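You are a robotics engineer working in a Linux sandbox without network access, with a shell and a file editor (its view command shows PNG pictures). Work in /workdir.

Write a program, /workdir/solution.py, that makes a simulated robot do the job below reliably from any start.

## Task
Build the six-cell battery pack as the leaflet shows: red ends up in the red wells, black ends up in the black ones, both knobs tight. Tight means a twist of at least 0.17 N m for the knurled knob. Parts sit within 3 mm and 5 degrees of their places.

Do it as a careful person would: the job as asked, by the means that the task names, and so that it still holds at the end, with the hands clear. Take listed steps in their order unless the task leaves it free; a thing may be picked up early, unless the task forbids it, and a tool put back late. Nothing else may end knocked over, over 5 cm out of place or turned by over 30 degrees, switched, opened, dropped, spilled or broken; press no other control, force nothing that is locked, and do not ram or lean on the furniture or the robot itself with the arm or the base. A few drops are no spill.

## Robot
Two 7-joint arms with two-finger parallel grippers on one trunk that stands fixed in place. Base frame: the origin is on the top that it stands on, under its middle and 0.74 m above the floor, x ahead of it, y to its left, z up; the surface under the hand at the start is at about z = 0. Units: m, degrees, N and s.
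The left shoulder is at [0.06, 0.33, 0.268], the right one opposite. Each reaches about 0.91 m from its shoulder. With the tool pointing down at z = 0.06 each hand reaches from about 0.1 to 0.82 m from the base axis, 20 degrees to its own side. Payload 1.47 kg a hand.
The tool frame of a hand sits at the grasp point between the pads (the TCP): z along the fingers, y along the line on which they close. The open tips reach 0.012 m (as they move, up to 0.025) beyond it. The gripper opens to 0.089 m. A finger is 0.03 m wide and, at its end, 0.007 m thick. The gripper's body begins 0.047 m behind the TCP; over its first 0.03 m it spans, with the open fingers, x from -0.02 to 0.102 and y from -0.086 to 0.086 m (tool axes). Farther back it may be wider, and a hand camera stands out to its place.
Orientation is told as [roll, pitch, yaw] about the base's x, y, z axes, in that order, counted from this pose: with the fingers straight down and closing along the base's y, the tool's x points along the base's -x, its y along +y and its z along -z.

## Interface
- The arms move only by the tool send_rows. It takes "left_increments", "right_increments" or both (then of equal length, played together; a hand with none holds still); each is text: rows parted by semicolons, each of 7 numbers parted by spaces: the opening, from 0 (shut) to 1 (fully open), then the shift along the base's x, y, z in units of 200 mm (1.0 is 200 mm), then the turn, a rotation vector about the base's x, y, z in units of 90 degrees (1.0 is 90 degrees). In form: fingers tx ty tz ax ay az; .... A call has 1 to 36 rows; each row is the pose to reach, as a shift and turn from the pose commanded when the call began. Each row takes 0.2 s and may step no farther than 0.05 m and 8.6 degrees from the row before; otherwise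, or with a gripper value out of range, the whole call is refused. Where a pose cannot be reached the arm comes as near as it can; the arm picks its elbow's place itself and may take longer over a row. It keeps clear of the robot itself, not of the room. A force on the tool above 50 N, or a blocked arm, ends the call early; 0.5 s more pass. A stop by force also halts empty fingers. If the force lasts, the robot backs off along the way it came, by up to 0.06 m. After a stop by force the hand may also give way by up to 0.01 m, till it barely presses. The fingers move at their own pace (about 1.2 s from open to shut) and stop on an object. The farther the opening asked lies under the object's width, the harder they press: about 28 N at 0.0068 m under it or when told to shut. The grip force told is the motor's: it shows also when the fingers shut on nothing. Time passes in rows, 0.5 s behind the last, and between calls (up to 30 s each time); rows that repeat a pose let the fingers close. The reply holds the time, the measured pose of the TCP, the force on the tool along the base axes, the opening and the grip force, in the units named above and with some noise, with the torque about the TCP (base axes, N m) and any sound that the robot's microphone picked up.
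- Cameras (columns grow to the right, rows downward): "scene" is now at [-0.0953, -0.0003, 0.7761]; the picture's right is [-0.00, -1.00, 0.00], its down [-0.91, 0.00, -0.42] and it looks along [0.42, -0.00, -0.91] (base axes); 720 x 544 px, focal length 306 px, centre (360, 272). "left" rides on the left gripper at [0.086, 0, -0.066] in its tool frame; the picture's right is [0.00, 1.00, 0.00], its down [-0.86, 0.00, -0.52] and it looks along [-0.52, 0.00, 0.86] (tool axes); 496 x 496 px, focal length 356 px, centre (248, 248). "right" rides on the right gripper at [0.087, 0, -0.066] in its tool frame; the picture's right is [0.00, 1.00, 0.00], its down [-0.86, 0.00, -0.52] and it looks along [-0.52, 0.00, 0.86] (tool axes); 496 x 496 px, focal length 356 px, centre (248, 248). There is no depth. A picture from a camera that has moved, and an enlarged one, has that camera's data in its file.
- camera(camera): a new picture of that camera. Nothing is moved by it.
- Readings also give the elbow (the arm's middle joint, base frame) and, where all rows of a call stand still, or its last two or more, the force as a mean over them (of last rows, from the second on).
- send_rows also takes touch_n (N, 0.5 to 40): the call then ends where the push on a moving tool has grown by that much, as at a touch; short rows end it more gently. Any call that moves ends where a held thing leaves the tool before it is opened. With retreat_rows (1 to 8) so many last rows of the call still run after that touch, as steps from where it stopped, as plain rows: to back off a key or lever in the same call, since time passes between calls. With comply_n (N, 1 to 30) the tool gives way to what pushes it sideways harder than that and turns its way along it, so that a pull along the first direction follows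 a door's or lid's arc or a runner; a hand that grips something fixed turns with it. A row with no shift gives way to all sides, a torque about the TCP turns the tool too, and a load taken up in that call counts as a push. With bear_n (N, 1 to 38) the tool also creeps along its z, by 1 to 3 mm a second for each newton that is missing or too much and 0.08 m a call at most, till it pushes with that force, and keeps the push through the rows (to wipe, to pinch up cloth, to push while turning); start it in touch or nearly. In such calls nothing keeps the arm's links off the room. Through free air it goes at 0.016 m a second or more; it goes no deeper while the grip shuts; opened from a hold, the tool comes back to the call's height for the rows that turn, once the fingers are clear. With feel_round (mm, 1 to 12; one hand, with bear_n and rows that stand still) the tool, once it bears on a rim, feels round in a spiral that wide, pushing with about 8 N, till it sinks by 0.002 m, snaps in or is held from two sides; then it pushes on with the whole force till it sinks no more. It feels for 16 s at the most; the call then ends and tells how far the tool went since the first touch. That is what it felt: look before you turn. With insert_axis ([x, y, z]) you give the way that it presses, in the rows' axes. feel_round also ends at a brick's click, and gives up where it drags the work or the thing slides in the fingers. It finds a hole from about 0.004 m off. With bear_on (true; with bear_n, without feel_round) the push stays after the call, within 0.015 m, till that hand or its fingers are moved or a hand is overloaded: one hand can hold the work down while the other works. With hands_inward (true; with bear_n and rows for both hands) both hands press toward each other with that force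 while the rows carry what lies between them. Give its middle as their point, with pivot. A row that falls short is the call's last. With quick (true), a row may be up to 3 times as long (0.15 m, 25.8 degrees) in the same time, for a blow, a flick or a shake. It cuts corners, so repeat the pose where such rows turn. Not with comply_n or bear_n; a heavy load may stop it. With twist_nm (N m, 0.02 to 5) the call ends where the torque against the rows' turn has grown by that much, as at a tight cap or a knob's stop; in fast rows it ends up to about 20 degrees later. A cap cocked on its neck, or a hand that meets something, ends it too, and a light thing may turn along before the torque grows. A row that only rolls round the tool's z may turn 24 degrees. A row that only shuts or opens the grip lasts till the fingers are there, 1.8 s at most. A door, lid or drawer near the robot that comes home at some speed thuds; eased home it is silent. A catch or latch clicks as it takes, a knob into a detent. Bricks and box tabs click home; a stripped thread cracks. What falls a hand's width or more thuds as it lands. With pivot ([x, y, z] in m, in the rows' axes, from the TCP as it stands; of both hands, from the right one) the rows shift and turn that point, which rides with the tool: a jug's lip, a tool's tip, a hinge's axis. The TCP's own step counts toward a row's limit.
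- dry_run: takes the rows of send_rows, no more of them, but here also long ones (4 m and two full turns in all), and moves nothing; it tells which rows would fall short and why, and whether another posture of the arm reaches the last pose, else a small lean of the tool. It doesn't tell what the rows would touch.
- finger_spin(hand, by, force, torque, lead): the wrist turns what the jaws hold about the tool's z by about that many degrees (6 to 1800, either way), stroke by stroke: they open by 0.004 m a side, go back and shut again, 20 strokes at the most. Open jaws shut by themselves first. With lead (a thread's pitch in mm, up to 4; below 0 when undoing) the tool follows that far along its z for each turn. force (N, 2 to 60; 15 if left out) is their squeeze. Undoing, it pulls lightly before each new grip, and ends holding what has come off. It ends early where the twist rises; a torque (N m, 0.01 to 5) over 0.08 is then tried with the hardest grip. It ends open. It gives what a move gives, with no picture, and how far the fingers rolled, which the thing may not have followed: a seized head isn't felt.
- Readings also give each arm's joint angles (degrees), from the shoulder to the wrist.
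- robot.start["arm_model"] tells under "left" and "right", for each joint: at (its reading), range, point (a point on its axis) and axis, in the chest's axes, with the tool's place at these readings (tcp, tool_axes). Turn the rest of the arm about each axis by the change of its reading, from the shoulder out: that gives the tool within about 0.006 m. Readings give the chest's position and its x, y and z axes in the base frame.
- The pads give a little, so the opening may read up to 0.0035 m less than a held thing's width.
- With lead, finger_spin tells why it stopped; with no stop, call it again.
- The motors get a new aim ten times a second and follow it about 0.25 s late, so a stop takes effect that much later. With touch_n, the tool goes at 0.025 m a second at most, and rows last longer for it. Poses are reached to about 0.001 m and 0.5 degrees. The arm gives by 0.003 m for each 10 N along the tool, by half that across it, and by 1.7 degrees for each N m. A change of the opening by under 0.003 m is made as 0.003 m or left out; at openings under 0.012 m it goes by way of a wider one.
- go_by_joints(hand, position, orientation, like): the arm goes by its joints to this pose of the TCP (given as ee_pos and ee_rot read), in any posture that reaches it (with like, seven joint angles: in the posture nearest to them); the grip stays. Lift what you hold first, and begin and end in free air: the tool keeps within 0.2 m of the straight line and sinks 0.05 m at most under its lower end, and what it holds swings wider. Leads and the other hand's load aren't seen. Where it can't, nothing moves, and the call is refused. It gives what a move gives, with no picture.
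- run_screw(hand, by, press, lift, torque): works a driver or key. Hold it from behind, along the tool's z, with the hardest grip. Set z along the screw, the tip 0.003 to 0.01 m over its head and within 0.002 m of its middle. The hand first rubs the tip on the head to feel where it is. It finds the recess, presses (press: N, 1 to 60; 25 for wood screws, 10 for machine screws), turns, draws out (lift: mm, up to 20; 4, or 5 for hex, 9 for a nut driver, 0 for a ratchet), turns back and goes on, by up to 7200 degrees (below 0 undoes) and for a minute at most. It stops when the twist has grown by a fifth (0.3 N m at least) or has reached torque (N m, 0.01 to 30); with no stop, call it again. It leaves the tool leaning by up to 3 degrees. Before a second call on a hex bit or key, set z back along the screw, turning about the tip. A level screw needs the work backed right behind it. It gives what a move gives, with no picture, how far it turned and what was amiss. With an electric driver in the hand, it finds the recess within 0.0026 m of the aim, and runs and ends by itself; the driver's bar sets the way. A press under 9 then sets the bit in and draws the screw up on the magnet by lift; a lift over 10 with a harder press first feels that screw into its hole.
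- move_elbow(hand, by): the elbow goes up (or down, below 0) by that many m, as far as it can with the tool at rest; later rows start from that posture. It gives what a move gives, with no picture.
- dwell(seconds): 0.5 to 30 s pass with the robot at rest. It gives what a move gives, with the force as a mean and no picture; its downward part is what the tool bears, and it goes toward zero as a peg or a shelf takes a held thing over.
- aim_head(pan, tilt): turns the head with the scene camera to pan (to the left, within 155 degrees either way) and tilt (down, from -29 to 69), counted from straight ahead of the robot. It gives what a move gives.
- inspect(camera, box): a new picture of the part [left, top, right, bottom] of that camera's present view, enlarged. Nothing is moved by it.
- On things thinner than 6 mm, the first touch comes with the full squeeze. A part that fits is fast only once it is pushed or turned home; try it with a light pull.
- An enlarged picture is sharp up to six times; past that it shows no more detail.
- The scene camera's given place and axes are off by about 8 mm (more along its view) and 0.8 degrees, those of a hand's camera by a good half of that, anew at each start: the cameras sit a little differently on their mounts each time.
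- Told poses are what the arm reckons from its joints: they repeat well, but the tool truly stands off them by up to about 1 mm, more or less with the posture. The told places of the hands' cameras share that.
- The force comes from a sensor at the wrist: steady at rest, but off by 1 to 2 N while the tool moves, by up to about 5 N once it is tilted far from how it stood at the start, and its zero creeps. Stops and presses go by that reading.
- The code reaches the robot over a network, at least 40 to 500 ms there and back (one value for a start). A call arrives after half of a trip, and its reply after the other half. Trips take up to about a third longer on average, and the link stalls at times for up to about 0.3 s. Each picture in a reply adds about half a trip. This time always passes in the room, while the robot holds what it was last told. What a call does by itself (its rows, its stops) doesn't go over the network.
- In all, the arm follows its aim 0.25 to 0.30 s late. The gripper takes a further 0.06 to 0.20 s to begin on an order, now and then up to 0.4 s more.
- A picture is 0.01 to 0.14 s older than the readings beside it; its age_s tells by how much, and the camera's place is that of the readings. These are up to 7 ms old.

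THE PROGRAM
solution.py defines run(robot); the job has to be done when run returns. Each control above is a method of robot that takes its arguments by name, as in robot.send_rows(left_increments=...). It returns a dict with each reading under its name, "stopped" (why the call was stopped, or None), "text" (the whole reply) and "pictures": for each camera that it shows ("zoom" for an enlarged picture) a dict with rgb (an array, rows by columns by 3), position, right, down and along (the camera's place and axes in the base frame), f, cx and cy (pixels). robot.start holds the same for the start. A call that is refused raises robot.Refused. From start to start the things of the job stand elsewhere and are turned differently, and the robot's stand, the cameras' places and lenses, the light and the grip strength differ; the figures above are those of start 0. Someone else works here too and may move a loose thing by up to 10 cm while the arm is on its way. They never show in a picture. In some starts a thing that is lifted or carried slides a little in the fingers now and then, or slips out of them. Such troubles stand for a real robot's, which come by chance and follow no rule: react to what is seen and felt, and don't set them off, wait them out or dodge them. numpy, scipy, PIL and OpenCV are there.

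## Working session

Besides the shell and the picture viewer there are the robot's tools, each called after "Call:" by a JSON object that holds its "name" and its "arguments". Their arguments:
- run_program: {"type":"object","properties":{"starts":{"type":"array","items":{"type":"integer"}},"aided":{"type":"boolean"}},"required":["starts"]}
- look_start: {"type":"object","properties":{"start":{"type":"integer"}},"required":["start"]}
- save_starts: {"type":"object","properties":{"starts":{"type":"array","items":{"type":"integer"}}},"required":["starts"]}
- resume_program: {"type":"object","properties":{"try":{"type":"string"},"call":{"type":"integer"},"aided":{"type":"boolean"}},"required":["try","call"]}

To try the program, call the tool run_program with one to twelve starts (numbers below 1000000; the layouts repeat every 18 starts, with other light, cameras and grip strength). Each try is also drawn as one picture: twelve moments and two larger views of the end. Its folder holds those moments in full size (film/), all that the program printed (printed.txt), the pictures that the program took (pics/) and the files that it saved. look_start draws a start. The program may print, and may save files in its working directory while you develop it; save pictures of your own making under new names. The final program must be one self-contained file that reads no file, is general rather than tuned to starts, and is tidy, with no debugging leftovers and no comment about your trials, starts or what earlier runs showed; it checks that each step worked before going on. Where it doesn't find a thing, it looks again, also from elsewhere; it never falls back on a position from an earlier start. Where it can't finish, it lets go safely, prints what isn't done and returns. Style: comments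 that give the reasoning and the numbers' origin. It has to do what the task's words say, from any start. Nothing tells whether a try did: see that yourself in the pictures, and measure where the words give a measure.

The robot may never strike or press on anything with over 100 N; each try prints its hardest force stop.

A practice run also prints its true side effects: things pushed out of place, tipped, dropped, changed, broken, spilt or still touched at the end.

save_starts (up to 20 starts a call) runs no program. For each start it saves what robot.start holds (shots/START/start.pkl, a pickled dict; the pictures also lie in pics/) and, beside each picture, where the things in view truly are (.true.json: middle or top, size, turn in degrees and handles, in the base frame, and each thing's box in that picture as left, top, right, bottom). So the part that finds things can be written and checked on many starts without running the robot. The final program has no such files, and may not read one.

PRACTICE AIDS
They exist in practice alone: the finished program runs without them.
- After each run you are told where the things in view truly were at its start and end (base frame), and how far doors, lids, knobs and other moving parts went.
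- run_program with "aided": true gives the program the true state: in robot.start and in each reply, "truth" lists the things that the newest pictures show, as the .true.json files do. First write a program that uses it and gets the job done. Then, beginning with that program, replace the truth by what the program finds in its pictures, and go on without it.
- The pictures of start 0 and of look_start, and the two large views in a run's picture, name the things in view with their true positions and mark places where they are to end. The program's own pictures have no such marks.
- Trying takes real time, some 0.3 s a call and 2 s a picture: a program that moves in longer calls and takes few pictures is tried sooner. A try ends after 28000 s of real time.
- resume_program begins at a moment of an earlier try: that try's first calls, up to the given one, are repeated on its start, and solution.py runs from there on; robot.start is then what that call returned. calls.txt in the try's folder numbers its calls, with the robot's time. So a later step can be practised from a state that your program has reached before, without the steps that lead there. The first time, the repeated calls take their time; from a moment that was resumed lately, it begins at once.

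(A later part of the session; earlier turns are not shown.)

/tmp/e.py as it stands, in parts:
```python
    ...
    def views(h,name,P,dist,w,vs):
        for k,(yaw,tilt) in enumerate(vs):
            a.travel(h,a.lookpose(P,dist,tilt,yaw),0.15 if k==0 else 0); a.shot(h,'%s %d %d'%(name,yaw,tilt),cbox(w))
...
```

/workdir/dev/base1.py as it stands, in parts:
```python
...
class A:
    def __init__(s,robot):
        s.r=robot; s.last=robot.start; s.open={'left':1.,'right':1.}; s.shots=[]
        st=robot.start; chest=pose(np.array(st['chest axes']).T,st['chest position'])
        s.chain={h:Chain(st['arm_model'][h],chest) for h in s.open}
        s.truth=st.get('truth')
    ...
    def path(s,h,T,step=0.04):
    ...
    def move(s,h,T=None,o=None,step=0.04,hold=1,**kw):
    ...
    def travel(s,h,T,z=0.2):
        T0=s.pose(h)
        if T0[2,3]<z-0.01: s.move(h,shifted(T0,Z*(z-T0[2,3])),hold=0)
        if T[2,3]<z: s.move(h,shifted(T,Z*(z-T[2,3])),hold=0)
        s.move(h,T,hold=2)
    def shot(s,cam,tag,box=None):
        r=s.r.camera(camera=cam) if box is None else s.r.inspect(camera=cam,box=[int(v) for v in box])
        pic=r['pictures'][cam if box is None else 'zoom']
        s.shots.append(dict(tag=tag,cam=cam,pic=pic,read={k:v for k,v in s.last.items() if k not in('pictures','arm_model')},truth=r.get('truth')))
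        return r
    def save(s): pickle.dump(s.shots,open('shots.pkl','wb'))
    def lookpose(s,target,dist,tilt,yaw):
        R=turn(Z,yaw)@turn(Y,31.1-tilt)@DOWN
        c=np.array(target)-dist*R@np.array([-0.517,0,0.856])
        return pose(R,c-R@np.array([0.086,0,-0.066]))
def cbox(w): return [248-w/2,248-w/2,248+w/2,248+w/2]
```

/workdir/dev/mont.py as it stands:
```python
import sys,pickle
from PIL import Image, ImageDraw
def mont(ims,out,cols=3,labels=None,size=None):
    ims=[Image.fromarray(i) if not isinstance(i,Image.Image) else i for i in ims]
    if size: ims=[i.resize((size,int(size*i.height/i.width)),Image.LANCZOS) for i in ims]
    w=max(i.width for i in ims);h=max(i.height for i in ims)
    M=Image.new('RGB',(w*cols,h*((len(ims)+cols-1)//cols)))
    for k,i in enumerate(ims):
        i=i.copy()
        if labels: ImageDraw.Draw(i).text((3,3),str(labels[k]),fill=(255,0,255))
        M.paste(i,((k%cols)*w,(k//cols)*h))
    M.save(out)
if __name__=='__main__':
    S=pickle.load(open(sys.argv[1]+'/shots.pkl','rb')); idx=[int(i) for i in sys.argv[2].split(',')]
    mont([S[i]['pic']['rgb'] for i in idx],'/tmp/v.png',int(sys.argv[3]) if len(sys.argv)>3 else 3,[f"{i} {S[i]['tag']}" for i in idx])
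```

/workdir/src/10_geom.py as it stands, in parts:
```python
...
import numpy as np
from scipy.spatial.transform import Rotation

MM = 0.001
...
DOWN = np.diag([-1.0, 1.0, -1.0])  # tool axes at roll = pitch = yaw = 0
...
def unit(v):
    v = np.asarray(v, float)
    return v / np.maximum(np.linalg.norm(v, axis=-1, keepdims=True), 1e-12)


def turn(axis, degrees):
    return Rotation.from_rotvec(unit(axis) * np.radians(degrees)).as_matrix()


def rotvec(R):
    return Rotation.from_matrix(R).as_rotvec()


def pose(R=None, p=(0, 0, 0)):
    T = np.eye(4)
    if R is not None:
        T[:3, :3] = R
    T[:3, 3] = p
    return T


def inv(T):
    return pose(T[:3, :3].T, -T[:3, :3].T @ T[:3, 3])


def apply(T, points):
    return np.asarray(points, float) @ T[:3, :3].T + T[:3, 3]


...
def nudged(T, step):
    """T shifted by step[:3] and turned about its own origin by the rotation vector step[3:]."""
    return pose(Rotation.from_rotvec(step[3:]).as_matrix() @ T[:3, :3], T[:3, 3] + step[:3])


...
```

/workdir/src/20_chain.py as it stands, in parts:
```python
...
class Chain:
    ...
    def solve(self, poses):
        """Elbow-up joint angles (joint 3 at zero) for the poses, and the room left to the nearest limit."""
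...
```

View /tmp/v.png

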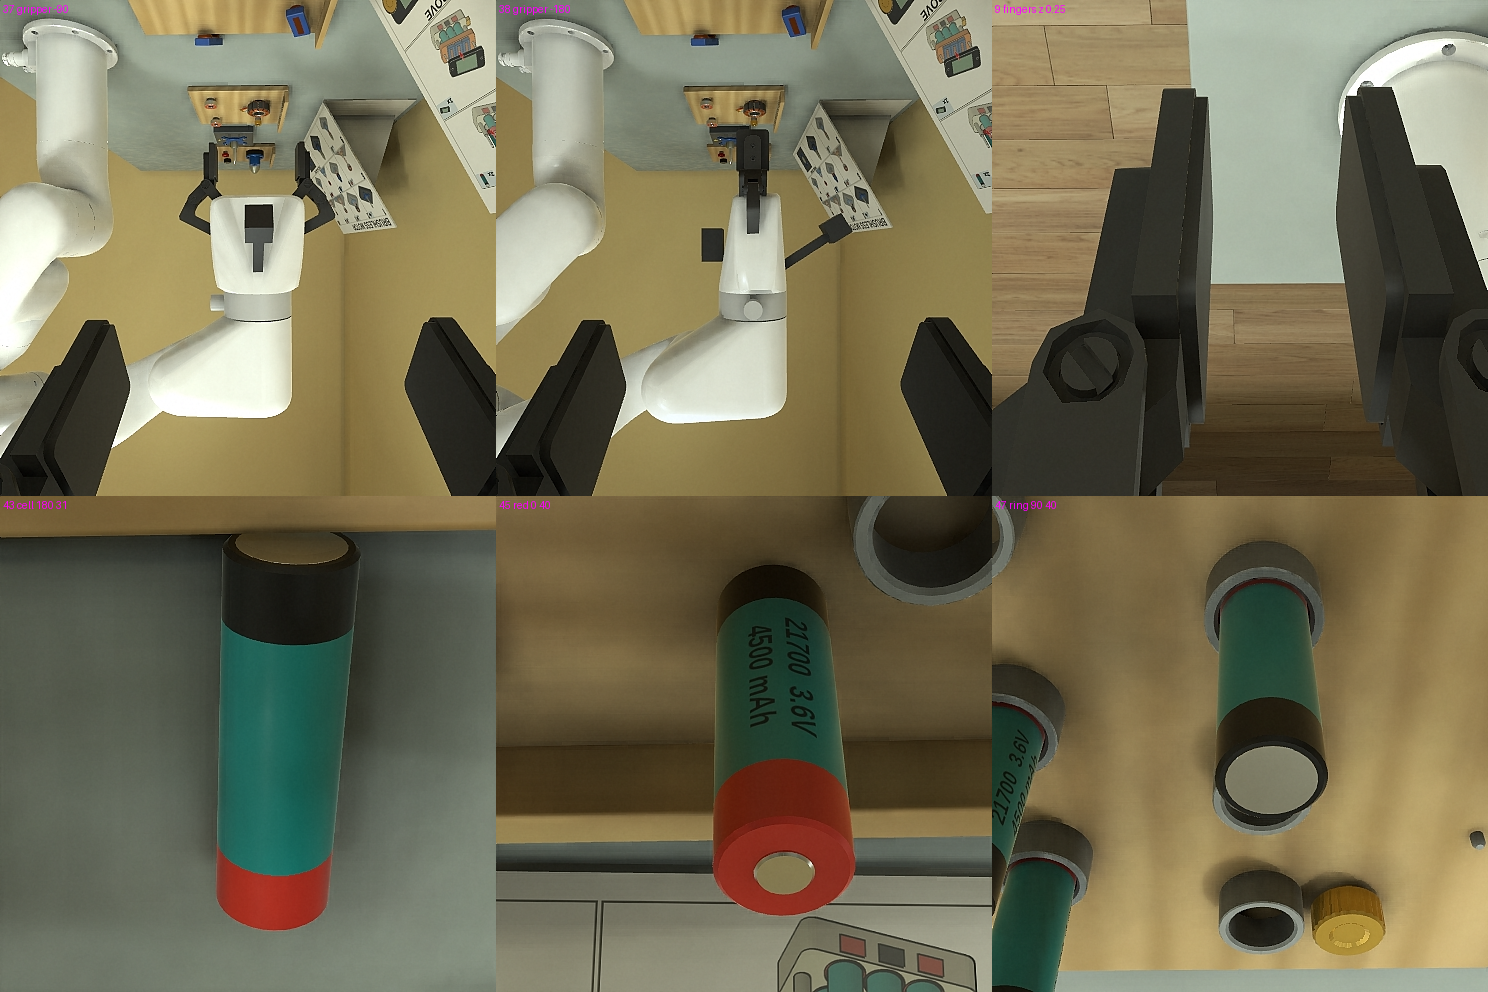

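```bash
cd /workdir; cat > src/30_vision.py <<'EOF'
# ---------------------------------------------------------------- fitting shapes to pictures

def _chroma(plus, minus):
    return lambda c: (c[..., plus] - c[..., minus]) / (c.sum(-1) + 30)


# Colour measures that hardly change with shading, and the least step in each that counts as an edge.
TINTS = {
    "red": (_chroma(0, 1), 0.05),
    "teal": (_chroma(1, 0), 0.05),
    "blue": (_chroma(2, 0), 0.04),
    "gold": (_chroma(1, 2), 0.02),
    "light": (lambda c: np.sqrt(c.sum(-1) / 765), 0.025),
    "dark": (lambda c: -np.sqrt(c.sum(-1) / 765), 0.025),
}


class View:
    """A picture with its camera; `mount` is the error of the camera's told pose, in its own axes."""

    def __init__(self, picture, mount=np.eye(4), tool=None):
        self.rgb = np.ascontiguousarray(picture["rgb"][..., :3], np.float32)
        axes = np.column_stack([picture["right"], picture["down"], picture["along"]])
        self.told = pose(Rotation.from_matrix(axes).as_matrix(), picture["position"])
        self.pose = self.told @ mount
        self.tool = tool
        self.f = float(picture["f"])
        self.centre = np.array([picture["cx"], picture["cy"]]) - 0.5  # array indices count pixel middles
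        self.size = np.array(self.rgb.shape[1::-1])
        self.blockers = []

    @property
    def eye(self):
        return self.pose[:3, 3]

    def project(self, points):
        c = (np.asarray(points) - self.eye) @ self.pose[:3, :3]
        return self.f * c[..., :2] / np.maximum(c[..., 2:], MM) + self.centre

    def ray(self, uv):
        uv = (np.asarray(uv, float) - self.centre) / self.f
        return np.concatenate([uv, np.ones_like(uv[..., :1])], -1) @ self.pose[:3, :3].T

    def on_level(self, uv, z):
        d = self.ray(uv)
        return self.eye + d * (z - self.eye[2]) / d[..., 2:]

    def inside(self, uv, margin=0):
        return ((uv >= margin) & (uv <= self.size - 1 - margin)).all(-1)

    def colours(self, uv):
        grid = np.asarray(uv, np.float32).reshape(-1, uv.shape[-2] if uv.ndim > 2 else 1, 2)
        out = cv2.remap(self.rgb, grid[..., 0], grid[..., 1], cv2.INTER_LINEAR, borderMode=cv2.BORDER_REPLICATE)
        return out.reshape(*uv.shape[:-1], 3)

    def per_mm(self, point):
        """Pixels for each millimetre at that point."""
        return self.f * MM / max(np.linalg.norm(point - self.eye), 0.02)


class Piece:
    """A convex body, or a flat mark that faces one way, that stands out by one of the TINTS."""

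    def __init__(self, points, tint=None, facing=None, solid=None):
        self.points = np.asarray(points, float)
        self.tint, self.facing = tint, facing
        self.planes = None
        if facing is None if solid is None else solid:
            planes = ConvexHull(self.points).equations
            self.planes = planes[np.unique(planes.round(5), axis=0, return_index=True)[1]]
        self.middle = self.points.mean(0)
        self.radius = np.linalg.norm(self.points - self.middle, axis=1).max()

    def hides(self, eye, points, grow):
        """Which of the points the body, grown by so much, hides from the eye (all in its own axes)."""
        d = points - eye
        near = np.linalg.norm(np.cross(unit(d), self.middle - eye), axis=1) < self.radius + grow
        if near.any():
            rate = d[near] @ self.planes[:, :3].T
            gap = grow - self.planes[:, :3] @ eye - self.planes[:, 3]
            t = gap / np.where(np.abs(rate) < 1e-12, 1e-12, rate)
            enter = np.where(rate < 0, t, 0).max(1)
            leave = np.where(rate >= 0, t, 1).min(1)
            near[near] = enter < np.minimum(leave, 1)
        return near


def ring(radius, z, at=(0, 0), n=36):
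    a = np.arange(n) * 2 * np.pi / n
    return np.column_stack([at[0] + radius * np.cos(a), at[1] + radius * np.sin(a), np.full(n, z)])


def lathe(profile, at=(0, 0), n=36):
    """Points of a body of revolution from (radius, height) pairs."""
    return np.vstack([ring(r, z, at, n) for r, z in profile])


def slab(half_x, half_y, heights, corner=0.0):
    """Points of a rectangle with rounded corners, at each of the heights."""
    arc = ring(corner, 0, n=24)[:7 if corner else 1, :2] + [half_x - corner, half_y - corner]
    outline = np.vstack([arc * s for s in itertools.product((1, -1), repeat=2)])
    return np.vstack([np.column_stack([outline, np.full(len(outline), z)]) for z in heights])


def block(low, high):
    return np.array(list(itertools.product(*zip(low, high))), float)


def outline(shape, T, view, spacing):
    """Visible outline points of the shape at pose T: own coordinates, outward normals in the picture, piece."""
    eye = apply(inv(T), view.eye)
    found = []
    for k, piece in enumerate(shape):
        if piece.tint is None or piece.facing is not None and unit(eye - piece.middle) @ piece.facing < 0.2:
            continue
        uv = view.project(apply(T, piece.points))
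        a = cv2.convexHull(uv.astype(np.float32), returnPoints=False)[:, 0]
        b = np.roll(a, -1)
        side = uv[b] - uv[a]
        length = np.linalg.norm(side, axis=1) + 1e-9
        ends = np.cumsum(length)
        n = int(np.clip(ends[-1] / spacing, 8, 120))
        s = (np.arange(n) + 0.5) * ends[-1] / n
        i = np.searchsorted(ends, s)
        back = ((ends[i] - s) / length[i])[:, None]
        points = piece.points[a[i]] * back + piece.points[b[i]] * (1 - back)
        found.append((points, side[i, ::-1] * [1, -1] / length[i, None], np.full(n, k)))
    if not found:
        return np.zeros((0, 3)), np.zeros((0, 2)), np.zeros(0, int)
    points, normals, owner = (np.concatenate(v) for v in zip(*found))
    world = apply(T, points)
    seen = view.inside(view.project(world), 3)
    for k, piece in enumerate(shape):
        if piece.planes is not None:
            seen &= (owner == k) | ~piece.hides(eye, points, -0.15 * MM)
    for piece, at, grow in view.blockers:
        back = inv(at)
        seen &= ~piece.hides(apply(back, view.eye), apply(back, world), grow)
    return points[seen], normals[seen], owner[seen]


def edges(shape, T, view, reach, spacing=6.0):
    """Looks across the outline, within `reach` pixels, for the step out of each piece's tint.

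    Returns the outline points, their normals, where the edge was found, and a weight (0: no edge).
    """
    points, normals, owner = outline(shape, T, view, spacing)
    uv = view.project(apply(T, points))
    if not len(points):
        return points, normals, uv, np.zeros(0)
    stride = max(0.7, reach / 14)
    half = int(np.ceil(reach / stride)) + 3
    offsets = np.arange(-half, half + 1) * stride
    line = uv[:, None] + offsets[:, None] * normals[:, None]
    along = normals[:, None, ::-1] * [1, -1] * min(1.5, spacing / 3)
    colours = sum(view.colours(line + k * along) for k in (-1, 0, 1)) / 3
    step = np.zeros((len(points), len(offsets) - 4))
    tints = np.array([str(piece.tint) for piece in shape])[owner]
    for name in set(tints):
        measure, least = TINTS[name]
        v = measure(colours[tints == name])
        step[tints == name] = (v[:, :-4] + v[:, 1:-3] - v[:, 3:-1] - v[:, 4:]) / (2 * least)
    offsets = offsets[2:-2]
    mid = step[:, 1:-1]
    peak = (mid >= step[:, :-2]) & (mid > step[:, 2:]) & (mid > 1)
    merit = np.where(peak, np.sqrt(np.abs(mid)) * np.exp(-0.8 * (offsets[1:-1] / reach) ** 2), 0)
    rows, best = np.arange(len(points)), merit.argmax(1) + 1
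    low, top, high = (step[rows, best + k] for k in (-1, 0, 1))
    fine = np.clip(0.5 * (low - high) / np.minimum(low - 2 * top + high, -1e-6), -1, 1)
    weight = np.where(merit.max(1) > 0, np.clip(top / 3, 0, 1), 0)
    return points, normals, uv + (offsets[best] + fine * stride)[:, None] * normals, weight


def slopes(view, world, normals):
    """How far each point's image moves along its normal, per metre that the point moves."""
    c = (world - view.eye) @ view.pose[:3, :3]
    d = np.column_stack([normals, -(normals * c[:, :2]).sum(1) / c[:, 2]])
    return (view.f / c[:, 2:] * d) @ view.pose[:3, :3].T


def robust(miss, scale):
    return 1 / (1 + (miss / scale) ** 2) ** 2


def fit(shape, T, views, reaches, firm=(0.02, 0.02, 0.02, 30, 30, 30), spacing=6.0):
    """Moves pose T till the shape's outline lies on the edges in all views; returns it and a score, 0 to 1.

    `reaches` are the search widths in mm, one for each round. `firm` tells how well T is known
    beforehand: along (m) and about (degrees) the base axes.
    """
    start = T
    hold = 1 / np.concatenate([firm[:3], np.radians(firm[3:])]) ** 2
    score = 0.0
    for reach in reaches:
        scales = [view.per_mm(T[:3, 3]) for view in views]
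        sets = [edges(shape, T, view, max(2.5, reach * s), spacing) for view, s in zip(views, scales)]
        if sum((weight > 0).sum() for *_, weight in sets) < 8:
            return T, 0.0
        for tight in (0.7, 0.4, 0.25):
            H = np.diag(hold)
            g = -hold * np.concatenate([T[:3, 3] - start[:3, 3], rotvec(T[:3, :3] @ start[:3, :3].T)])
            hits = total = 0
            for view, s, (points, normals, found, weight) in zip(views, scales, sets):
                world = apply(T, points)
                miss = ((found - view.project(world)) * normals).sum(1)
                J = slopes(view, world, normals)
                J = np.hstack([J, np.cross(world - T[:3, 3], J)])
                noise = max(1.0, tight * reach * s)
                w = weight * robust(miss, 1.5 * noise) / (2 * noise) ** 2
                H, g = H + (J.T * w) @ J, g + J.T @ (w * miss)
                hits += ((weight > 0) & (np.abs(miss) < max(1.2, 0.35 * s))).sum()
                total += len(points)
            T = nudged(T, np.linalg.solve(H, g))
            score = hits / max(total, 1)
    return T, score


EOF
sed -i 's/^from scipy.spatial.transform import Rotation/from scipy.spatial import ConvexHull\nfrom scipy.spatial.transform import Rotation/' src/10_geom.py
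cat > dev/util.py <<'EOF'
import glob,pickle,sys,time,json,os
sys.path.insert(0,'/workdir/dev')
from mont import mont
from scipy.optimize import least_squares
for _f in sorted(glob.glob('/workdir/src/*.py')):
    exec(compile(open(_f).read(),_f,'exec'))
np.set_printoptions(precision=3,suppress=True,linewidth=160)
def toolpose(r,h): return pose(Rotation.from_euler('xyz',r[h+'_ee_rot'],degrees=True).as_matrix()@DOWN,r[h+'_ee_pos'])
def draw(view,items,up=1,crop=None,found=True,reach=4):
    im=cv2.resize(view.rgb.astype(np.uint8),None,fx=up,fy=up,interpolation=cv2.INTER_CUBIC)
    for shape,T in items:
        p,n,q,w=edges(shape,T,view,reach,4)
        uv=view.project(apply(T,p))
        for a,b,ww in zip(uv,q,w):
            good=ww>0 and np.linalg.norm(a-b)<1.5
            x,y=((a+0.5)*up-0.5).round().astype(int)
            im[max(y,0):y+1+(up>1),max(x,0):x+1+(up>1)]=(0,255,0) if good else (255,0,255)
    return im
def dimfit(make,x0,scale,views,rounds,verbose=True):
    """make(x)->list of (shape,T,view index list, mount). Free fit of any numbers."""
    x=np.array(x0,float); scale=np.array(scale,float)
    for reach in rounds:
        sets=[]
        for j,(shape,T,vi,mount) in enumerate(make(x)):
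            for i in vi:
                v=views[i]; v.pose=v.told@mount
                p,n,q,w=edges(shape,T,v,reach,5)
                _,_,own=outline(shape,T,v,5)
                # express each point as a mix of two piece points
                idx=[]
                for pt,k in zip(p,own):
                    P=shape[k].points; uv=v.project(apply(T,P)) 
                    idx.append(k)
                A=np.zeros((len(p),2),int);Bf=np.zeros(len(p)); off=np.cumsum([0]+[len(s.points) for s in shape])
                for k in set(own):
                    P=shape[k].points; a=cv2.convexHull(v.project(apply(T,P)).astype(np.float32),returnPoints=False)[:,0]; b=np.roll(a,-1)
                    m=own==k; d=P[b]-P[a]; t=np.clip(((p[m][:,None]-P[a])*d).sum(2)/((d*d).sum(1)+1e-18),0,1)
                    e=np.linalg.norm(P[a]+t[...,None]*d-p[m][:,None],axis=2).argmin(1)
                    A[m]=np.c_[a[e],b[e]]+off[k]; Bf[m]=t[np.arange(len(e)),e]
                g=w>0; sets.append((j,i,A[g],Bf[g],n[g],q[g],w[g],own[g],len(p)))
        xs=x.copy()
        def res(z,split=False):
            x=xs+z*scale; M=make(x); out=[]
            PP=[np.vstack([s.points for s in m[0]]) for m in M]
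            for j,i,A,Bf,n,q,w,own,_ in sets:
                v=views[i]; v.pose=v.told@M[j][3]
                P=PP[j][A[:,0]]*(1-Bf[:,None])+PP[j][A[:,1]]*Bf[:,None]
                out.append(((q-v.project(apply(M[j][1],P)))*n).sum(1)*np.sqrt(w))
            if split: return out
            return np.concatenate(out+[(x-x0)/scale*0.3])
        r=least_squares(res,np.zeros(len(x)),loss='cauchy',f_scale=max(0.4,reach/6),max_nfev=8,diff_step=None,x_scale=1.0,jac=lambda z:np.array([(res(z+e*1e-3)-r0)/1e-3 for r0 in [res(z)] for e in np.eye(len(z))]).T)
        x=xs+r.x*scale
    out=res(r.x,True)
    if verbose: print('median |res| px',[round(float(np.median(np.abs(o))),2) for o in out if len(o)],'found',[round(len(o)/max(1,s[-1]),2) for o,s in zip(out,sets)])
    return x
def step6(v): return nudged(np.eye(4),np.r_[np.array(v[:3])*MM,np.radians(v[3:6])])
EOF
cat > dev/cal1.py <<'EOF'
from util import *
S=pickle.load(open('runs/004_start0/shots.pkl','rb'))
V=[View(s['pic']) for s in S]
def carrier(pitx,pity,top,rout,rin,hx,hy,cor,px,pr,ph,sr,sh,ch):
    sh_=[Piece(slab(hx,hy,[top],cor)*MM,'light',Z)]
    for i in (-1,0,1):
        for j in (-.5,.5):
            sh_.append(Piece(ring(rout,top,(i*pitx,j*pity))*MM,'dark',Z))
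            if (i==0)==(j>0): sh_.append(Piece(ring(rout,top,(i*pitx,j*pity))*MM,'red',Z))
    for s in (-1,1):
        sh_.append(Piece(lathe([(pr,top),(pr,ph)],(s*px,0),12)*MM))
        sh_.append(Piece(lathe([(sr,ph),(sr,sh)],(s*px,0),12)*MM))
    return sh_
def make(x):
    T=pose(turn(Z,-90+x[2]),[0.27+x[0]*MM,0.02+x[1]*MM,0])
    return [(carrier(*x[9:]),T,range(14,24),step6(x[3:9]))]
if __name__=='__main__':
  for top in (38,):
    x0=[0,0,0, 0,0,0,0,0,0, 25,25,top,12.2,11,56,27,7,48,4.5,72,2.5,114,1]
    x=np.array(x0,float)
    sc=np.array([3,3,1, 5,5,5,.5,.5,.5]+[1,1,8,1,1,1,1,2]+[.01]*6)
    x=dimfit(make,x,sc,V,[25,18,12,8,5,3,3]); print(x)
    sh,T,vi,m=make(x)[0]
    mont([draw(V[i],[(sh,T)]) for i in (14,17,23)],'/tmp/v.png',3)
EOF
time python3 dev/cal1.py
```

```text
median |res| px [0.26, 0.28, 0.17, 0.17, 0.15, 0.14, 0.25, 0.21, 0.21, 0.34] found [1.0, 1.0, 0.99, 1.0, 1.0, 1.0, 0.99, 0.98, 0.99, 0.99]
[  0.081   0.497  -0.358   2.729  -2.073  19.783  -0.109  -0.199   0.457  23.592  23.605  39.283  11.599  11.     52.793  25.432   7.632  48.      4.5
  72.      2.5   114.      1.   ]
real	0m5.059s
user	0m6.195s
sys	0m0.451s
```

View /tmp/v.png

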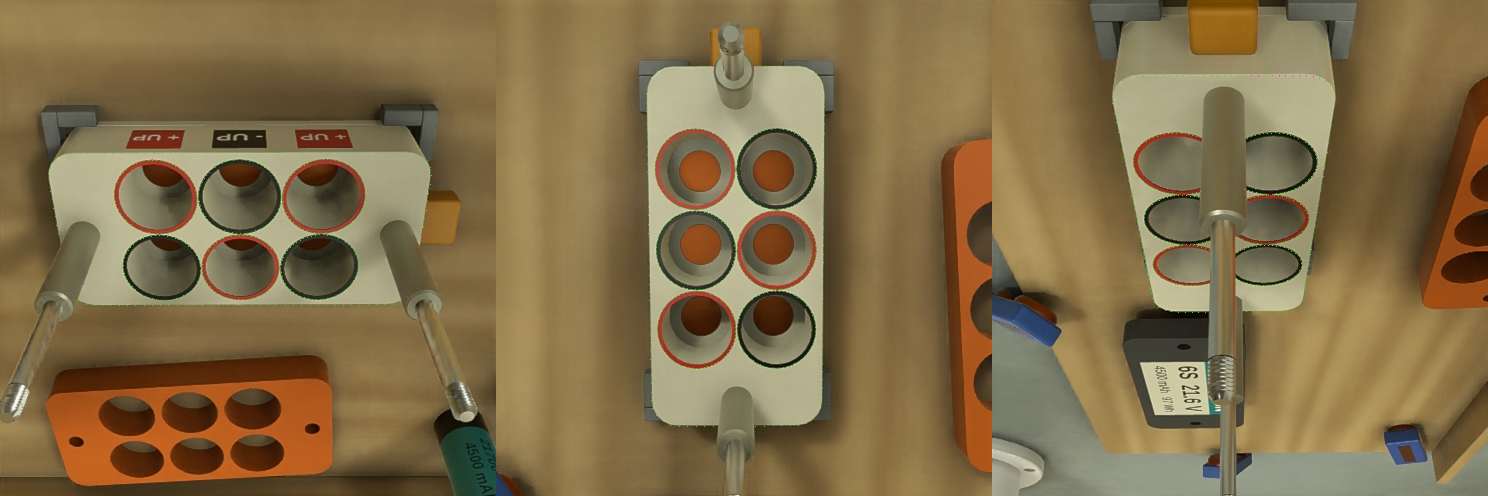

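```bash
cd /workdir; cat > dev/cal2.py <<'EOF'
from cal1 import *
S3=pickle.load(open('runs/003_start0/shots.pkl','rb'))
V+= [View(S3[i]['pic']) for i in (0,1,2,3)]
def make(x):
    T=pose(turn(Z,-90+x[2]),[0.27+x[0]*MM,0.02+x[1]*MM,0])
    return [(carrier(*x[9:]),T,list(range(14,24))+[49,50,51,52],step6(x[3:9]))]
x=np.array([0,0.5,-0.3, 2.7,-2,9,-.1,-.2,.45, 25,25,39.3,12.3,11,56,27,8,48,4.5,72,2.5,114,1])
sc=np.array([3,3,1, 5,5,5,.5,.5,.5]+[.001,.001,8,1,1,1,1,2]+[.01]*6)
x=dimfit(make,x,sc,V,[8,5,3,3]); print(x)
MR=step6(x[3:9]); TC=make(x)[0][1]
for v in V: v.pose=v.told@MR
# per-view pose of the carrier alone
sh=carrier(*x[9:])
for i in list(range(14,24))+[49,50,51,52]:
    T,s=fit(sh,TC,[V[i]],[2,1,1]); print(i,(T-TC)[:3,3]*1e3,np.degrees(rotvec(T[:3,:3]@TC[:3,:3].T)),round(s,2))
# grid
def grid(hx,hy,h,cor,pit,r,px,pr):
    s=[Piece(slab(hx,hy,[-h,0],cor)*MM,'red')]
    for i in (-1,0,1):
        for j in (-.5,.5): s.append(Piece(ring(r,0,(i*pit,j*pit))*MM,'dark',Z))
    for k in (-1,1): s.append(Piece(ring(pr,0,(k*px,0))*MM,'dark',Z))
    return s
def mk(fn,vi,p0,R0): return lambda x:[(fn(*x[6:]),nudged(pose(R0,p0),np.r_[x[:3]*MM,np.radians(x[3:6])]),vi,MR)]
out=[]
m=mk(grid,[24,25,26],[0.371,0,0.026],turn(Z,-86))
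g=dimfit(m,[0,0,0,0,0,0,56,27,14,8,25,11,48,3],[2,2,2,.1,.1,2,1,1,1,1,1,1,1,1],V,[10,6,4,3,3]); print('grid',g); out.append(draw(V[25],[m(g)[0][:2]]))
def cover(hx,hy,h,cor,px,pr,lx,ly,lo):
    s=[Piece(slab(hx,hy,[-h,0],cor)*MM,'dark')]
    s.append(Piece((slab(lx,ly,[0])+[0,lo,0])*MM,'light',Z))
    for k in (-1,1): s.append(Piece(ring(pr,0,(k*px,0))*MM,'dark',Z))
    return s
m=mk(cover,[27,28,29,30],[0.25,-0.13,0.03],turn(Z,-90))
g=dimfit(m,[0,0,0,0,0,0,55,26.5,10,8,48,3,33,20,0],[2,2,2,.1,.1,2,1,1,1,1,1,1,2,2,1],V,[10,6,4,3,3]); print('cover',g); out.append(draw(V[29],[m(g)[0][:2]]))
def bridge(hx,hy,h,c,sx,sy,dy,dr,dh,dc,dz):
    s=[Piece(np.vstack([slab(hx,hy,[-h+c,-c],c),slab(hx-.3*c,hy-.3*c,[-h+.3*c,-.3*c],.7*c),slab(hx-c,hy-c,[-h,0],.01)])*MM,'blue')]
    s.append(Piece(slab(sx,sy,[0])*MM,'red',Z))
    for k in (-1,1): s.append(Piece(lathe([(dr,-h),(dr,-dh+dz),(dr-dc,-dh)],(0,k*dy))*MM,'red'))
    return s
def m(x):
    s=bridge(*x[12:]); f=lambda T,x:nudged(T,np.r_[x[:3]*MM,np.radians(x[3:6])])
    R=turn(Z,17)@turn(X,30)
    return [(s,f(pose(turn(Z,-160),[0.385,-0.252,0.025]),x[:6]),[31,32,33],MR),(s,f(pose(R,[0.267,-0.296,0.016]+R[:,2]*0.0065),x[6:12]),[34,35,36],MR)]
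g=dimfit(m,[0]*12+[11,23.5,9,1,4,17,12.5,10.3,13,1.5,2],[2,2,2,.1,.1,2,2,2,2,3,3,3]+[1,1,1,.5,2,2,.01,.5,1,.5,.5],V,[25,15,10,6,4,3,3]); print('bridge',g); out+=[draw(V[36],[m(g)[1][:2]])]
mont(out,'/tmp/v.png',3)
pickle.dump((MR,TC),open('/tmp/mr0.pkl','wb'))
EOF
time python3 dev/cal2.py
```

```text
median |res| px [0.38, 0.33, 0.24, 0.13, 0.16, 0.14, 0.28, 0.24, 0.26, 0.32, 0.23, 0.55, 0.25, 0.23] found [1.0, 1.0, 1.0, 1.0, 1.0, 1.0, 0.99, 0.99, 0.98, 0.98, 1.0, 1.0, 0.98, 0.99]
[  0.057   0.544  -0.86    3.443  -2.516   9.248  -0.186  -0.374   0.942  24.999  25.     38.498  12.285  11.     55.936  26.946   8.113  48.      4.5
  72.      2.5   114.      1.   ]
14 [ 0.074 -0.098 -0.347] [0.133 0.057 0.018] 1.0
15 [-0.059 -0.008  0.143] [0.15  0.09  0.024] 0.98
16 [-0.057  0.116  0.292] [ 0.063  0.007 -0.007] 0.99
17 [-0.217  0.169 -0.141] [0.181 0.318 0.025] 1.0
18 [0.103 0.173 0.149] [ 0.162  0.016 -0.049] 0.95
19 [-0.125  0.073 -0.126] [ 0.207  0.199 -0.031] 0.97
20 [-0.26  -0.024  0.032] [-0.122  0.226  0.003] 0.99
21 [-0.189 -0.147  0.027] [-0.105  0.377  0.019] 0.98
22 [-0.19  -0.015  0.124] [0.024 0.405 0.029] 0.97
23 [ 0.21  -0.11  -0.146] [-0.171 -0.29   0.118] 0.97
49 [-0.126  0.11   0.152] [-0.206  0.27   0.067] 1.0
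50 [-0.048  0.149  0.034] [-0.238  0.144  0.054] 1.0
51 [-0.068  0.071 -0.13 ] [0.376 0.073 0.072] 0.97
52 [-0.414 -0.129 -0.154] [-0.089  0.443  0.112] 0.97
median |res| px [0.33, 0.25, 0.14] found [1.0, 1.0, 1.0]
grid [ 0.022  0.663  0.338  0.088 -0.137 -0.672 55.924 27.103 13.014  8.53  24.939 11.093 47.89   2.967]
median |res| px [0.17, 0.2, 0.33, 0.52] found [0.99, 1.0, 0.99, 0.82]
cover [ 0.034  0.917  0.516 -0.142 -0.191 -0.849 55.773 26.862 10.083  7.923 47.951  2.986 33.084 21.105 -0.019]
median |res| px [0.27, 0.12, 0.2, 0.23, 1.44, 0.12] found [0.39, 0.96, 0.91, 0.95, 0.93, 0.98]
bridge [-0.037  0.928  0.353 -0.024 -0.385 -1.186 -0.606  0.437  0.204  0.683 -9.041 -1.025 11.276 23.676  9.299  2.298  3.986 17.882 12.493  9.705 13.157  1.491
  1.75 ]
real	0m9.543s
user	0m15.848s
sys	0m0.322s
```

View /tmp/v.png

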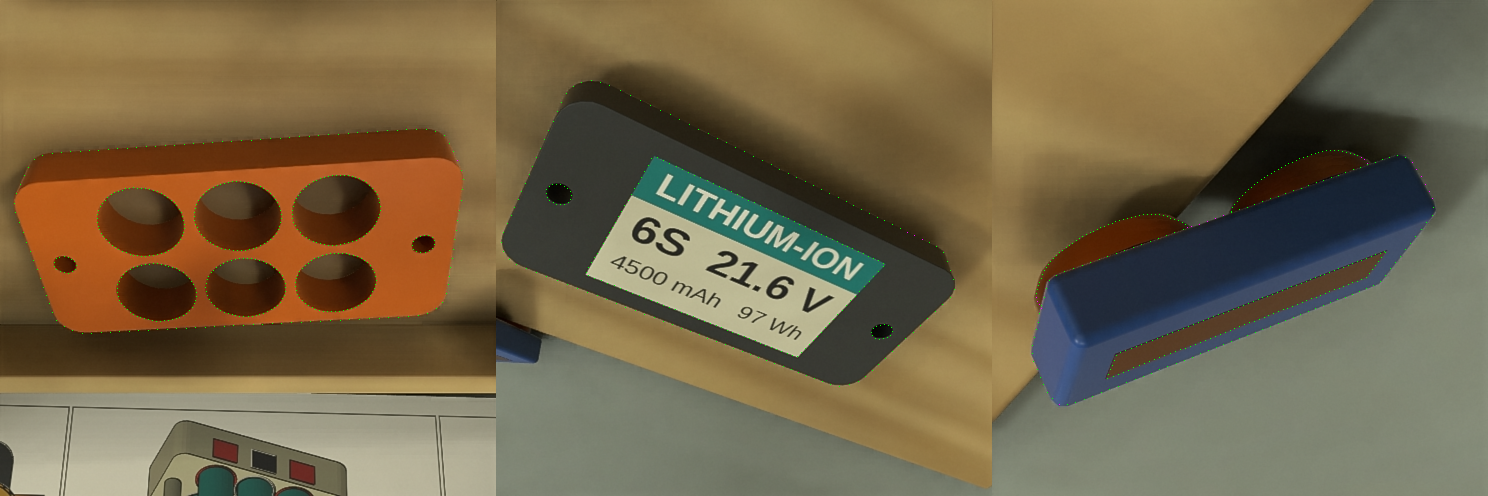

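```bash
cd /workdir
cat > /tmp/e.py <<'EOF'
def run(robot):
    a=A(robot)
    tr={o['name']:o for o in a.truth}
    C=np.array(tr['cell carrier']['centre'])*[1,1,0]+[0,-0.007,0.04]
    for h,sg in (('left',1),('right',-1)):
        a.travel(h,pose(turn(Z,180)@DOWN,[0.28,0.45*sg,0.3]),0.3)
    for h,sg in (('left',1),('right',-1)):
        for k,(yaw,tilt,d,off) in enumerate(((90,31,0.3,(0,0)),(90,31,0.3,(0.09,0.06)),(90,31,0.3,(-0.09,0.06)),(0,31,0.2,(0,0)),(180,31,0.2,(0,0)),(180,5,0.25,(0,0)),(120,55,0.25,(0,0)),(90,15,0.19,(0,0)),(240,25,0.22,(0,0)))):
            a.travel(h,a.lookpose(C+[off[0],off[1]*sg,0],d,tilt,yaw*sg),0.15)
            if k==0:
                pass
            a.shot(h,'carrier',None if off[0] else cbox(2*int(27/d)))
        a.travel(h,pose(turn(Z,90*sg)@DOWN,[0.33,0.36*sg,0.16]),0.2)
        for o in (1,0.7,0.45,0.25,0):
            a.move(h,o=o,hold=4)
            w=115 if o<0.3 else 170 if o<0.5 else 248
            a.shot(h,'fingers',[248-w,496-2*w,248+w,496])
        a.move(h,o=1)
        if h=='left':
            for yaw in (0,180):
                a.travel(h,a.lookpose(C+[0,0,0.035],0.2,65,yaw+(30 if yaw==0 else -30)),0.15); a.shot(h,'posts',cbox(280))
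            for o in a.truth:
                if o['name']=='knurled knob' and o['tilt']>170:
                    for yaw,tilt in ((150,20),(90,10)):
                        a.travel(h,a.lookpose(o['centre'],0.25,tilt,yaw),0.2); a.shot(h,'knob under',cbox(83))
                elif o['name']=='knurled knob':
                    for yaw,tilt in ((180,31),(90,10),(90,55)):
                        a.travel(h,a.lookpose(o['centre'],0.22,tilt,yaw),0.2); a.shot(h,'knob',cbox(83))
        a.travel(h,pose(turn(Z,180)@DOWN,[0.28,0.45*sg,0.3]),0.3)
    a.save()
EOF
cat src/10_geom.py src/20_chain.py dev/base1.py /tmp/e.py > solution.py
```

```text
(no output)
```

Call:
{"name": "run_program", "arguments": {"starts": [7,8], "aided": true}}

```text
start 7: the program ran to its end; ended at 199 s after 109 calls; force stops 0; side effects: none; picture: runs/005_start7/film.png
truly, at the start (base frame, m): round cell middle [0.256, 0.181, 0.047], turned 35.0 degrees; round cell middle [0.189, 0.315, 0.01], turned 0.0 degrees; round cell middle [0.285, 0.115, 0.047], turned 10.0 degrees; round cell middle [0.355, 0.21, 0.047], turned 60.0 degrees; round cell middle [0.355, 0.15, 0.047], turned 110.0 degrees; round cell middle [0.377, -0.01, 0.047], turned 138.0 degrees; cell grid middle [0.38, -0.182, 0.019], turned -85.0 degrees; contact bridge middle [0.165, -0.16, 0.011], turned -6.0 degrees; contact bridge middle [0.239, -0.297, 0.018], turned -39.0 degrees; contact bridge middle [0.393, -0.304, 0.018], turned -19.0 degrees; pack cover middle [0.25, -0.18, 0.025], turned -90.0 degrees; knurled knob middle [0.14, 0.232, 0.007], turned -110.0 degrees; knurled knob middle [0.247, 0.102, 0.019], turned 6.0 degrees; pack leaflet middle [0.553, 0.006, 0.133], turned -93.0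 degrees; pack kit board middle [0.3, -0.03, 0.017], turned -90.0 degrees; cell carrier middle [0.27, -0.023, 0.063], turned -90.0 degrees
truly, at the end (base frame, m): round cell middle [0.256, 0.181, 0.047], turned 35.0 degrees; round cell middle [0.189, 0.315, 0.01], turned 0.0 degrees; round cell middle [0.285, 0.115, 0.047], turned 10.0 degrees; round cell middle [0.355, 0.21, 0.047], turned 60.0 degrees; round cell middle [0.355, 0.15, 0.047], turned 110.0 degrees; round cell middle [0.377, -0.01, 0.047], turned 138.0 degrees; cell grid middle [0.38, -0.182, 0.019], turned -85.0 degrees; contact bridge middle [0.165, -0.16, 0.011], turned -6.0 degrees; contact bridge middle [0.239, -0.297, 0.018], turned -39.0 degrees; contact bridge middle [0.393, -0.304, 0.018], turned -19.0 degrees; pack cover middle [0.25, -0.18, 0.025], turned -90.0 degrees; knurled knob middle [0.14, 0.232, 0.007], turned -110.0 degrees; knurled knob middle [0.247, 0.102, 0.019], turned 6.0 degrees; ball bearing middle [0.245, -0.555, 0.023], turned -90.0 degrees; wound stator middle [0.331, -0.581, 0.025], turned -55.0 degrees; stator parts board middle [0.3, -0.61, 0.017], turned -90.0 degrees
8.  18.  35. -54.] F [0.0, -0.2, 0.0] op 0.0889 0.1 1.4s
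move r [ 0.27   -0.045   0.1362] err [ 0.2 -0.1 -0.4] 0.20   q [ 39. -22.  12. 158.  27.  34. -61.] ik [ 50. -22.   0. 159.  20.  32. -56.] F [0.3, 0.1, -0.2] op 0.0889 0.1 0.8s
move r [ 0.2702 -0.0451  0.15  ] err [-0.4  0.2  0.4] 0.00   q [ 38. -24.  12. 158.  26.  37. -60.] ik [ 49. -24.   0. 158.  18.  35. -55.] F [0.2, 0.1, -0.2] op 0.0889 0.0 0.7s
move r [ 0.2773 -0.0426  0.1646] err [-0.2 -0.2  0.4] 0.22   q [  1. -24.  53. 142.  16.  56. 101.] ik [ 56. -14.   0. 143.  -7.  55. 120.] F [0.2, 0.0, 0.1] op 0.0889 0.0 3.8s
move r [ 0.2771 -0.0428  0.2   ] err [-0.1  0.1  0.8] 0.22   q [  2. -28.  49. 139.  17.  63.  99.] ik [ 56. -17.   0. 139.  -6.  61. 119.] F [0.2, -0.1, -0.1] op 0.0889 0.0 0.7s
move r [ 0.33 -0.36  0.2 ] err [ 0.2  0.4 -0.3] 0.44   q [ 22. -44. -25. 155. -19.  67. -79.] ik [ -6. -40.   0. 156.   0.  64. -96.] F [0.3, 0.2, 0.4] op 0.0889 0.1 3.0s
move r [ 0.33 -0.36  0.16] err [-0.2  0.  -0.2] 0.47   q [ 22. -40. -27. 160. -21.  59. -79.] ik [ -6. -36.   0. 161.   0.  56. -96.] F [0.3, -0.2, 0.2] op 0.0889 0.0 1.1s
move r [ 0.3298 -0.36    0.1598] err [0.  0.  0.1] 0.00   q [ 22. -40. -27. 160. -21.  59. -79.] ik [ -6. -36.   0. 160.  -0.  56. -96.] F [0.2, 0.0, 0.2] op 0.0889 0.0 1.3s
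move r [ 0.3298 -0.36    0.1599] err [0.  0.1 0. ] 0.00   q [ 22. -40. -27. 160. -21.  59. -79.] ik [ -6. -36.   0. 160.  -0.  56. -96.] F [0.4, -0.1, 0.2] op 0.062 0.0 2.1s
move r [ 0.3298 -0.3599  0.1599] err [ 0.   0.  -0.1] 0.00   q [ 22. -40. -27. 160. -21.  59. -79.] ik [ -6. -36.   0. 160.  -0.  56. -96.] F [0.3, -0.1, 0.2] op 0.04 0.2 1.3s
move r [ 0.3298 -0.3599  0.1598] err [0. 0. 0.] 0.00   q [ 22. -40. -27. 160. -21.  59. -79.] ik [ -6. -36.   0. 160.  -0.  56. -96.] F [0.3, -0.2, 0.2] op 0.022 0.0 1.3s
move r [ 0.3298 -0.3599  0.1598] err [0. 0. 0.] 0.00   q [ 22. -40. -27. 160. -21.  59. -79.] ik [ -6. -36.   0. 160.  -0.  56. -96.] F [0.3, -0.1, 0.2] op 0.0 22.8 1.7s
move r [ 0.3298 -0.3599  0.1598] err [ 0.1  0.  -0.2] 0.00   q [ 22. -40. -27. 160. -21.  59. -79.] ik [ -6. -36.   0. 160.  -0.  56. -96.] F [0.3, -0.2, 0.1] op 0.0889 0.1 1.3s
move r [ 0.3299 -0.3599  0.3   ] err [-0.4 -0.3  0.1] 0.14   q [ 24. -45. -21. 140. -15.  84. -79.] ik [ -6. -41.   0. 140.  -0.  81. -96.] F [0.0, 0.1, 0.0] op 0.0889 0.0 1.1s
move r [ 0.28 -0.45  0.3 ] err [0.7 0.2 0. ] 0.46   q [ -8. -48. -14. 142. -10.  84. -17.] ik [-29. -46.   0. 143.   0.  83. -29.] F [0.4, 0.3, 0.1] op 0.0889 0.0 2.0s

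start 8: the program ran to its end; ended at 181 s after 113 calls; force stops 0; side effects: none; picture: runs/005_start8/film.png
truly, at the start (base frame, m): round cell middle [0.295, 0.116, 0.047], turned 162.0 degrees; round cell middle [0.238, 0.18, 0.047], turned -41.0 degrees; round cell middle [0.335, 0.165, 0.047], turned 10.0 degrees; round cell middle [0.405, 0.26, 0.047], turned 60.0 degrees; round cell middle [0.405, 0.2, 0.047], turned 110.0 degrees; round cell middle [0.386, -0.015, 0.047], turned 151.0 degrees; cell grid middle [0.391, -0.116, 0.019], turned -118.0 degrees; contact bridge middle [0.219, -0.275, 0.014], turned 65.0 degrees; contact bridge middle [0.348, -0.223, 0.018], turned 13.0 degrees; contact bridge middle [0.416, -0.285, 0.018], turned 172.0 degrees; pack cover middle [0.3, -0.13, 0.025], turned -90.0 degrees; knurled knob middle [0.363, 0.301, 0.019], turned -11.0 degrees; knurled knob middle [0.232, 0.1, 0.019], turned 42.0 degrees; pack leaflet middle [0.603, 0.002, 0.133], turned -86.0 degrees; cell carrier middle [0.32, 0.027, 0.063], turned -90.0 degrees; pack kit board middle [0.35, 0.02, 0.017], turned -90.0 degrees
truly, at the end (base frame, m): round cell middle [0.295, 0.116, 0.047], turned 162.0 degrees; round cell middle [0.238, 0.18, 0.047], turned -41.0 degrees; round cell middle [0.335, 0.165, 0.047], turned 10.0 degrees; round cell middle [0.405, 0.26, 0.047], turned 60.0 degrees; round cell middle [0.405, 0.2, 0.047], turned 110.0 degrees; round cell middle [0.386, -0.015, 0.047], turned 151.0 degrees; cell grid middle [0.391, -0.116, 0.019], turned -118.0 degrees; contact bridge middle [0.219, -0.275, 0.014], turned 65.0 degrees; contact bridge middle [0.348, -0.223, 0.018], turned 13.0 degrees;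 contact bridge middle [0.416, -0.285, 0.018], turned 172.0 degrees; pack cover middle [0.3, -0.13, 0.025], turned -90.0 degrees; knurled knob middle [0.363, 0.301, 0.019], turned -11.0 degrees; knurled knob middle [0.232, 0.1, 0.019], turned 42.0 degrees; ball bearing middle [0.295, -0.505, 0.023], turned -90.0 degrees; wound stator middle [0.381, -0.531, 0.025], turned -55.0 degrees; ball bearing middle [0.295, -0.61, 0.023], turned -90.0 degrees
145.  19.  34. -56.] F [-0.2, 0.6, -0.8] op 0.0888 0.0 1.6s
move r [0.32   0.005  0.1362] err [ 0.2  0.  -0.4] 0.20   q [ 38.  -8.  11. 145.  23.  32. -59.] ik [ 49.  -8.   0. 146.  20.  31. -57.] F [-0.1, 0.6, -0.9] op 0.0888 0.0 0.9s
move r [0.3202 0.005  0.15  ] err [ 0.6 -0.2  0.6] 0.12   q [ 38.  -9.  11. 144.  22.  34. -58.] ik [ 49.  -9.   0. 145.  19.  34. -56.] F [-0.1, 0.6, -1.1] op 0.0888 0.0 0.6s
move r [0.3273 0.0074 0.1646] err [-0.3 -0.2  0.2] 0.29   q [ 26.  -1.  28. 129.  -6.  55. 118.] ik [ 54.  -1.   0. 129.  -7.  55. 118.] F [-0.2, 0.1, 0.4] op 0.0888 0.0 3.1s
move r [0.327  0.0072 0.2   ] err [-0.8  0.  -0.4] 0.10   q [ 26.  -4.  28. 126.  -4.  61. 116.] ik [ 54.  -4.   0. 125.  -6.  61. 118.] F [-0.3, 0.2, -0.1] op 0.0888 0.0 0.5s
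move r [ 0.33 -0.36  0.2 ] err [ 0.2 -0.1 -0.7] 0.10   q [ 34. -48. -35. 154. -27.  70. -72.] ik [ -6. -40.   0. 156.  -0.  64. -96.] F [-0.1, 0.4, -0.3] op 0.0888 0.2 2.3s
move r [ 0.33 -0.36  0.16] err [ 0.1 -0.1  0.8] 0.10   q [ 33. -45. -38. 159. -29.  63. -71.] ik [ -6. -36.   0. 161.  -0.  56. -96.] F [-0.1, 0.3, -0.1] op 0.0888 0.0 0.7s
move r [ 0.3301 -0.3601  0.1608] err [0. 0. 0.] 0.00   q [ 33. -45. -38. 159. -29.  63. -71.] ik [ -6. -36.   0. 161.  -0.  56. -96.] F [-0.1, 0.3, -0.1] op 0.0888 0.1 0.8s
move r [ 0.3301 -0.3601  0.1608] err [0. 0. 0.] 0.00   q [ 33. -45. -38. 159. -29.  63. -71.] ik [ -6. -36.   0. 161.  -0.  56. -96.] F [0.0, 0.3, -0.1] op 0.062 0.0 1.3s
move r [ 0.3301 -0.3601  0.1608] err [0. 0. 0.] 0.00   q [ 33. -45. -38. 159. -29.  63. -71.] ik [ -6. -36.   0. 161.  -0.  56. -96.] F [-0.2, 0.3, -0.1] op 0.04 0.0 1.4s
move r [ 0.3301 -0.3601  0.1608] err [ 0.   0.  -0.1] 0.00   q [ 33. -45. -38. 159. -29.  63. -71.] ik [ -6. -36.   0. 161.  -0.  56. -96.] F [-0.1, 0.4, -0.1] op 0.022 0.1 1.3s
move r [ 0.3301 -0.3601  0.1607] err [0. 0. 0.] 0.00   q [ 33. -45. -38. 159. -29.  63. -71.] ik [ -6. -36.   0. 161.  -0.  56. -96.] F [-0.2, 0.3, -0.2] op 0.0 22.6 1.6s
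move r [ 0.3301 -0.3601  0.1607] err [0.  0.1 0. ] 0.00   q [ 33. -45. -38. 159. -29.  63. -71.] ik [ -6. -36.   0. 161.  -0.  56. -96.] F [-0.1, 0.3, -0.2] op 0.0888 0.1 1.6s
move r [ 0.3301 -0.36    0.3   ] err [-0.3  0.6 -0.2] 0.10   q [ 35. -49. -28. 139. -21.  86. -72.] ik [ -6. -42.   0. 140.  -0.  81. -96.] F [-0.1, 0.3, -0.3] op 0.0888 0.1 1.3s
move r [ 0.28 -0.45  0.3 ] err [ 0.5 -0.3  0.3] 0.32   q [  2. -50. -20. 142. -15.  86. -10.] ik [-29. -46.   0. 143.  -0.  83. -29.] F [0.0, 0.6, -0.2] op 0.0888 0.1 2.1s
```

```bash
cd /workdir; grep -c reach runs/005_start*/printed.txt; python3 - <<'EOF'
import pickle
for s in (7,8):
    S=pickle.load(open(f'runs/005_start{s}/shots.pkl','rb'))
    print([(i,s['tag']) for i,s in enumerate(S) if s['tag']!='carrier'])
EOF
python3 dev/mont.py runs/005_start7 14,16,19,9,11,13
```

```text
runs/005_start7/printed.txt:3
runs/005_start8/printed.txt:0
[(9, 'fingers'), (10, 'fingers'), (11, 'fingers'), (12, 'fingers'), (13, 'fingers'), (14, 'posts'), (15, 'posts'), (16, 'knob under'), (17, 'knob under'), (18, 'knob'), (19, 'knob'), (20, 'knob'), (30, 'fingers'), (31, 'fingers'), (32, 'fingers'), (33, 'fingers'), (34, 'fingers')]
[(9, 'fingers'), (10, 'fingers'), (11, 'fingers'), (12, 'fingers'), (13, 'fingers'), (14, 'posts'), (15, 'posts'), (16, 'knob'), (17, 'knob'), (18, 'knob'), (19, 'knob'), (20, 'knob'), (21, 'knob'), (31, 'fingers'), (32, 'fingers'), (33, 'fingers'), (34, 'fingers'), (35, 'fingers')]
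```

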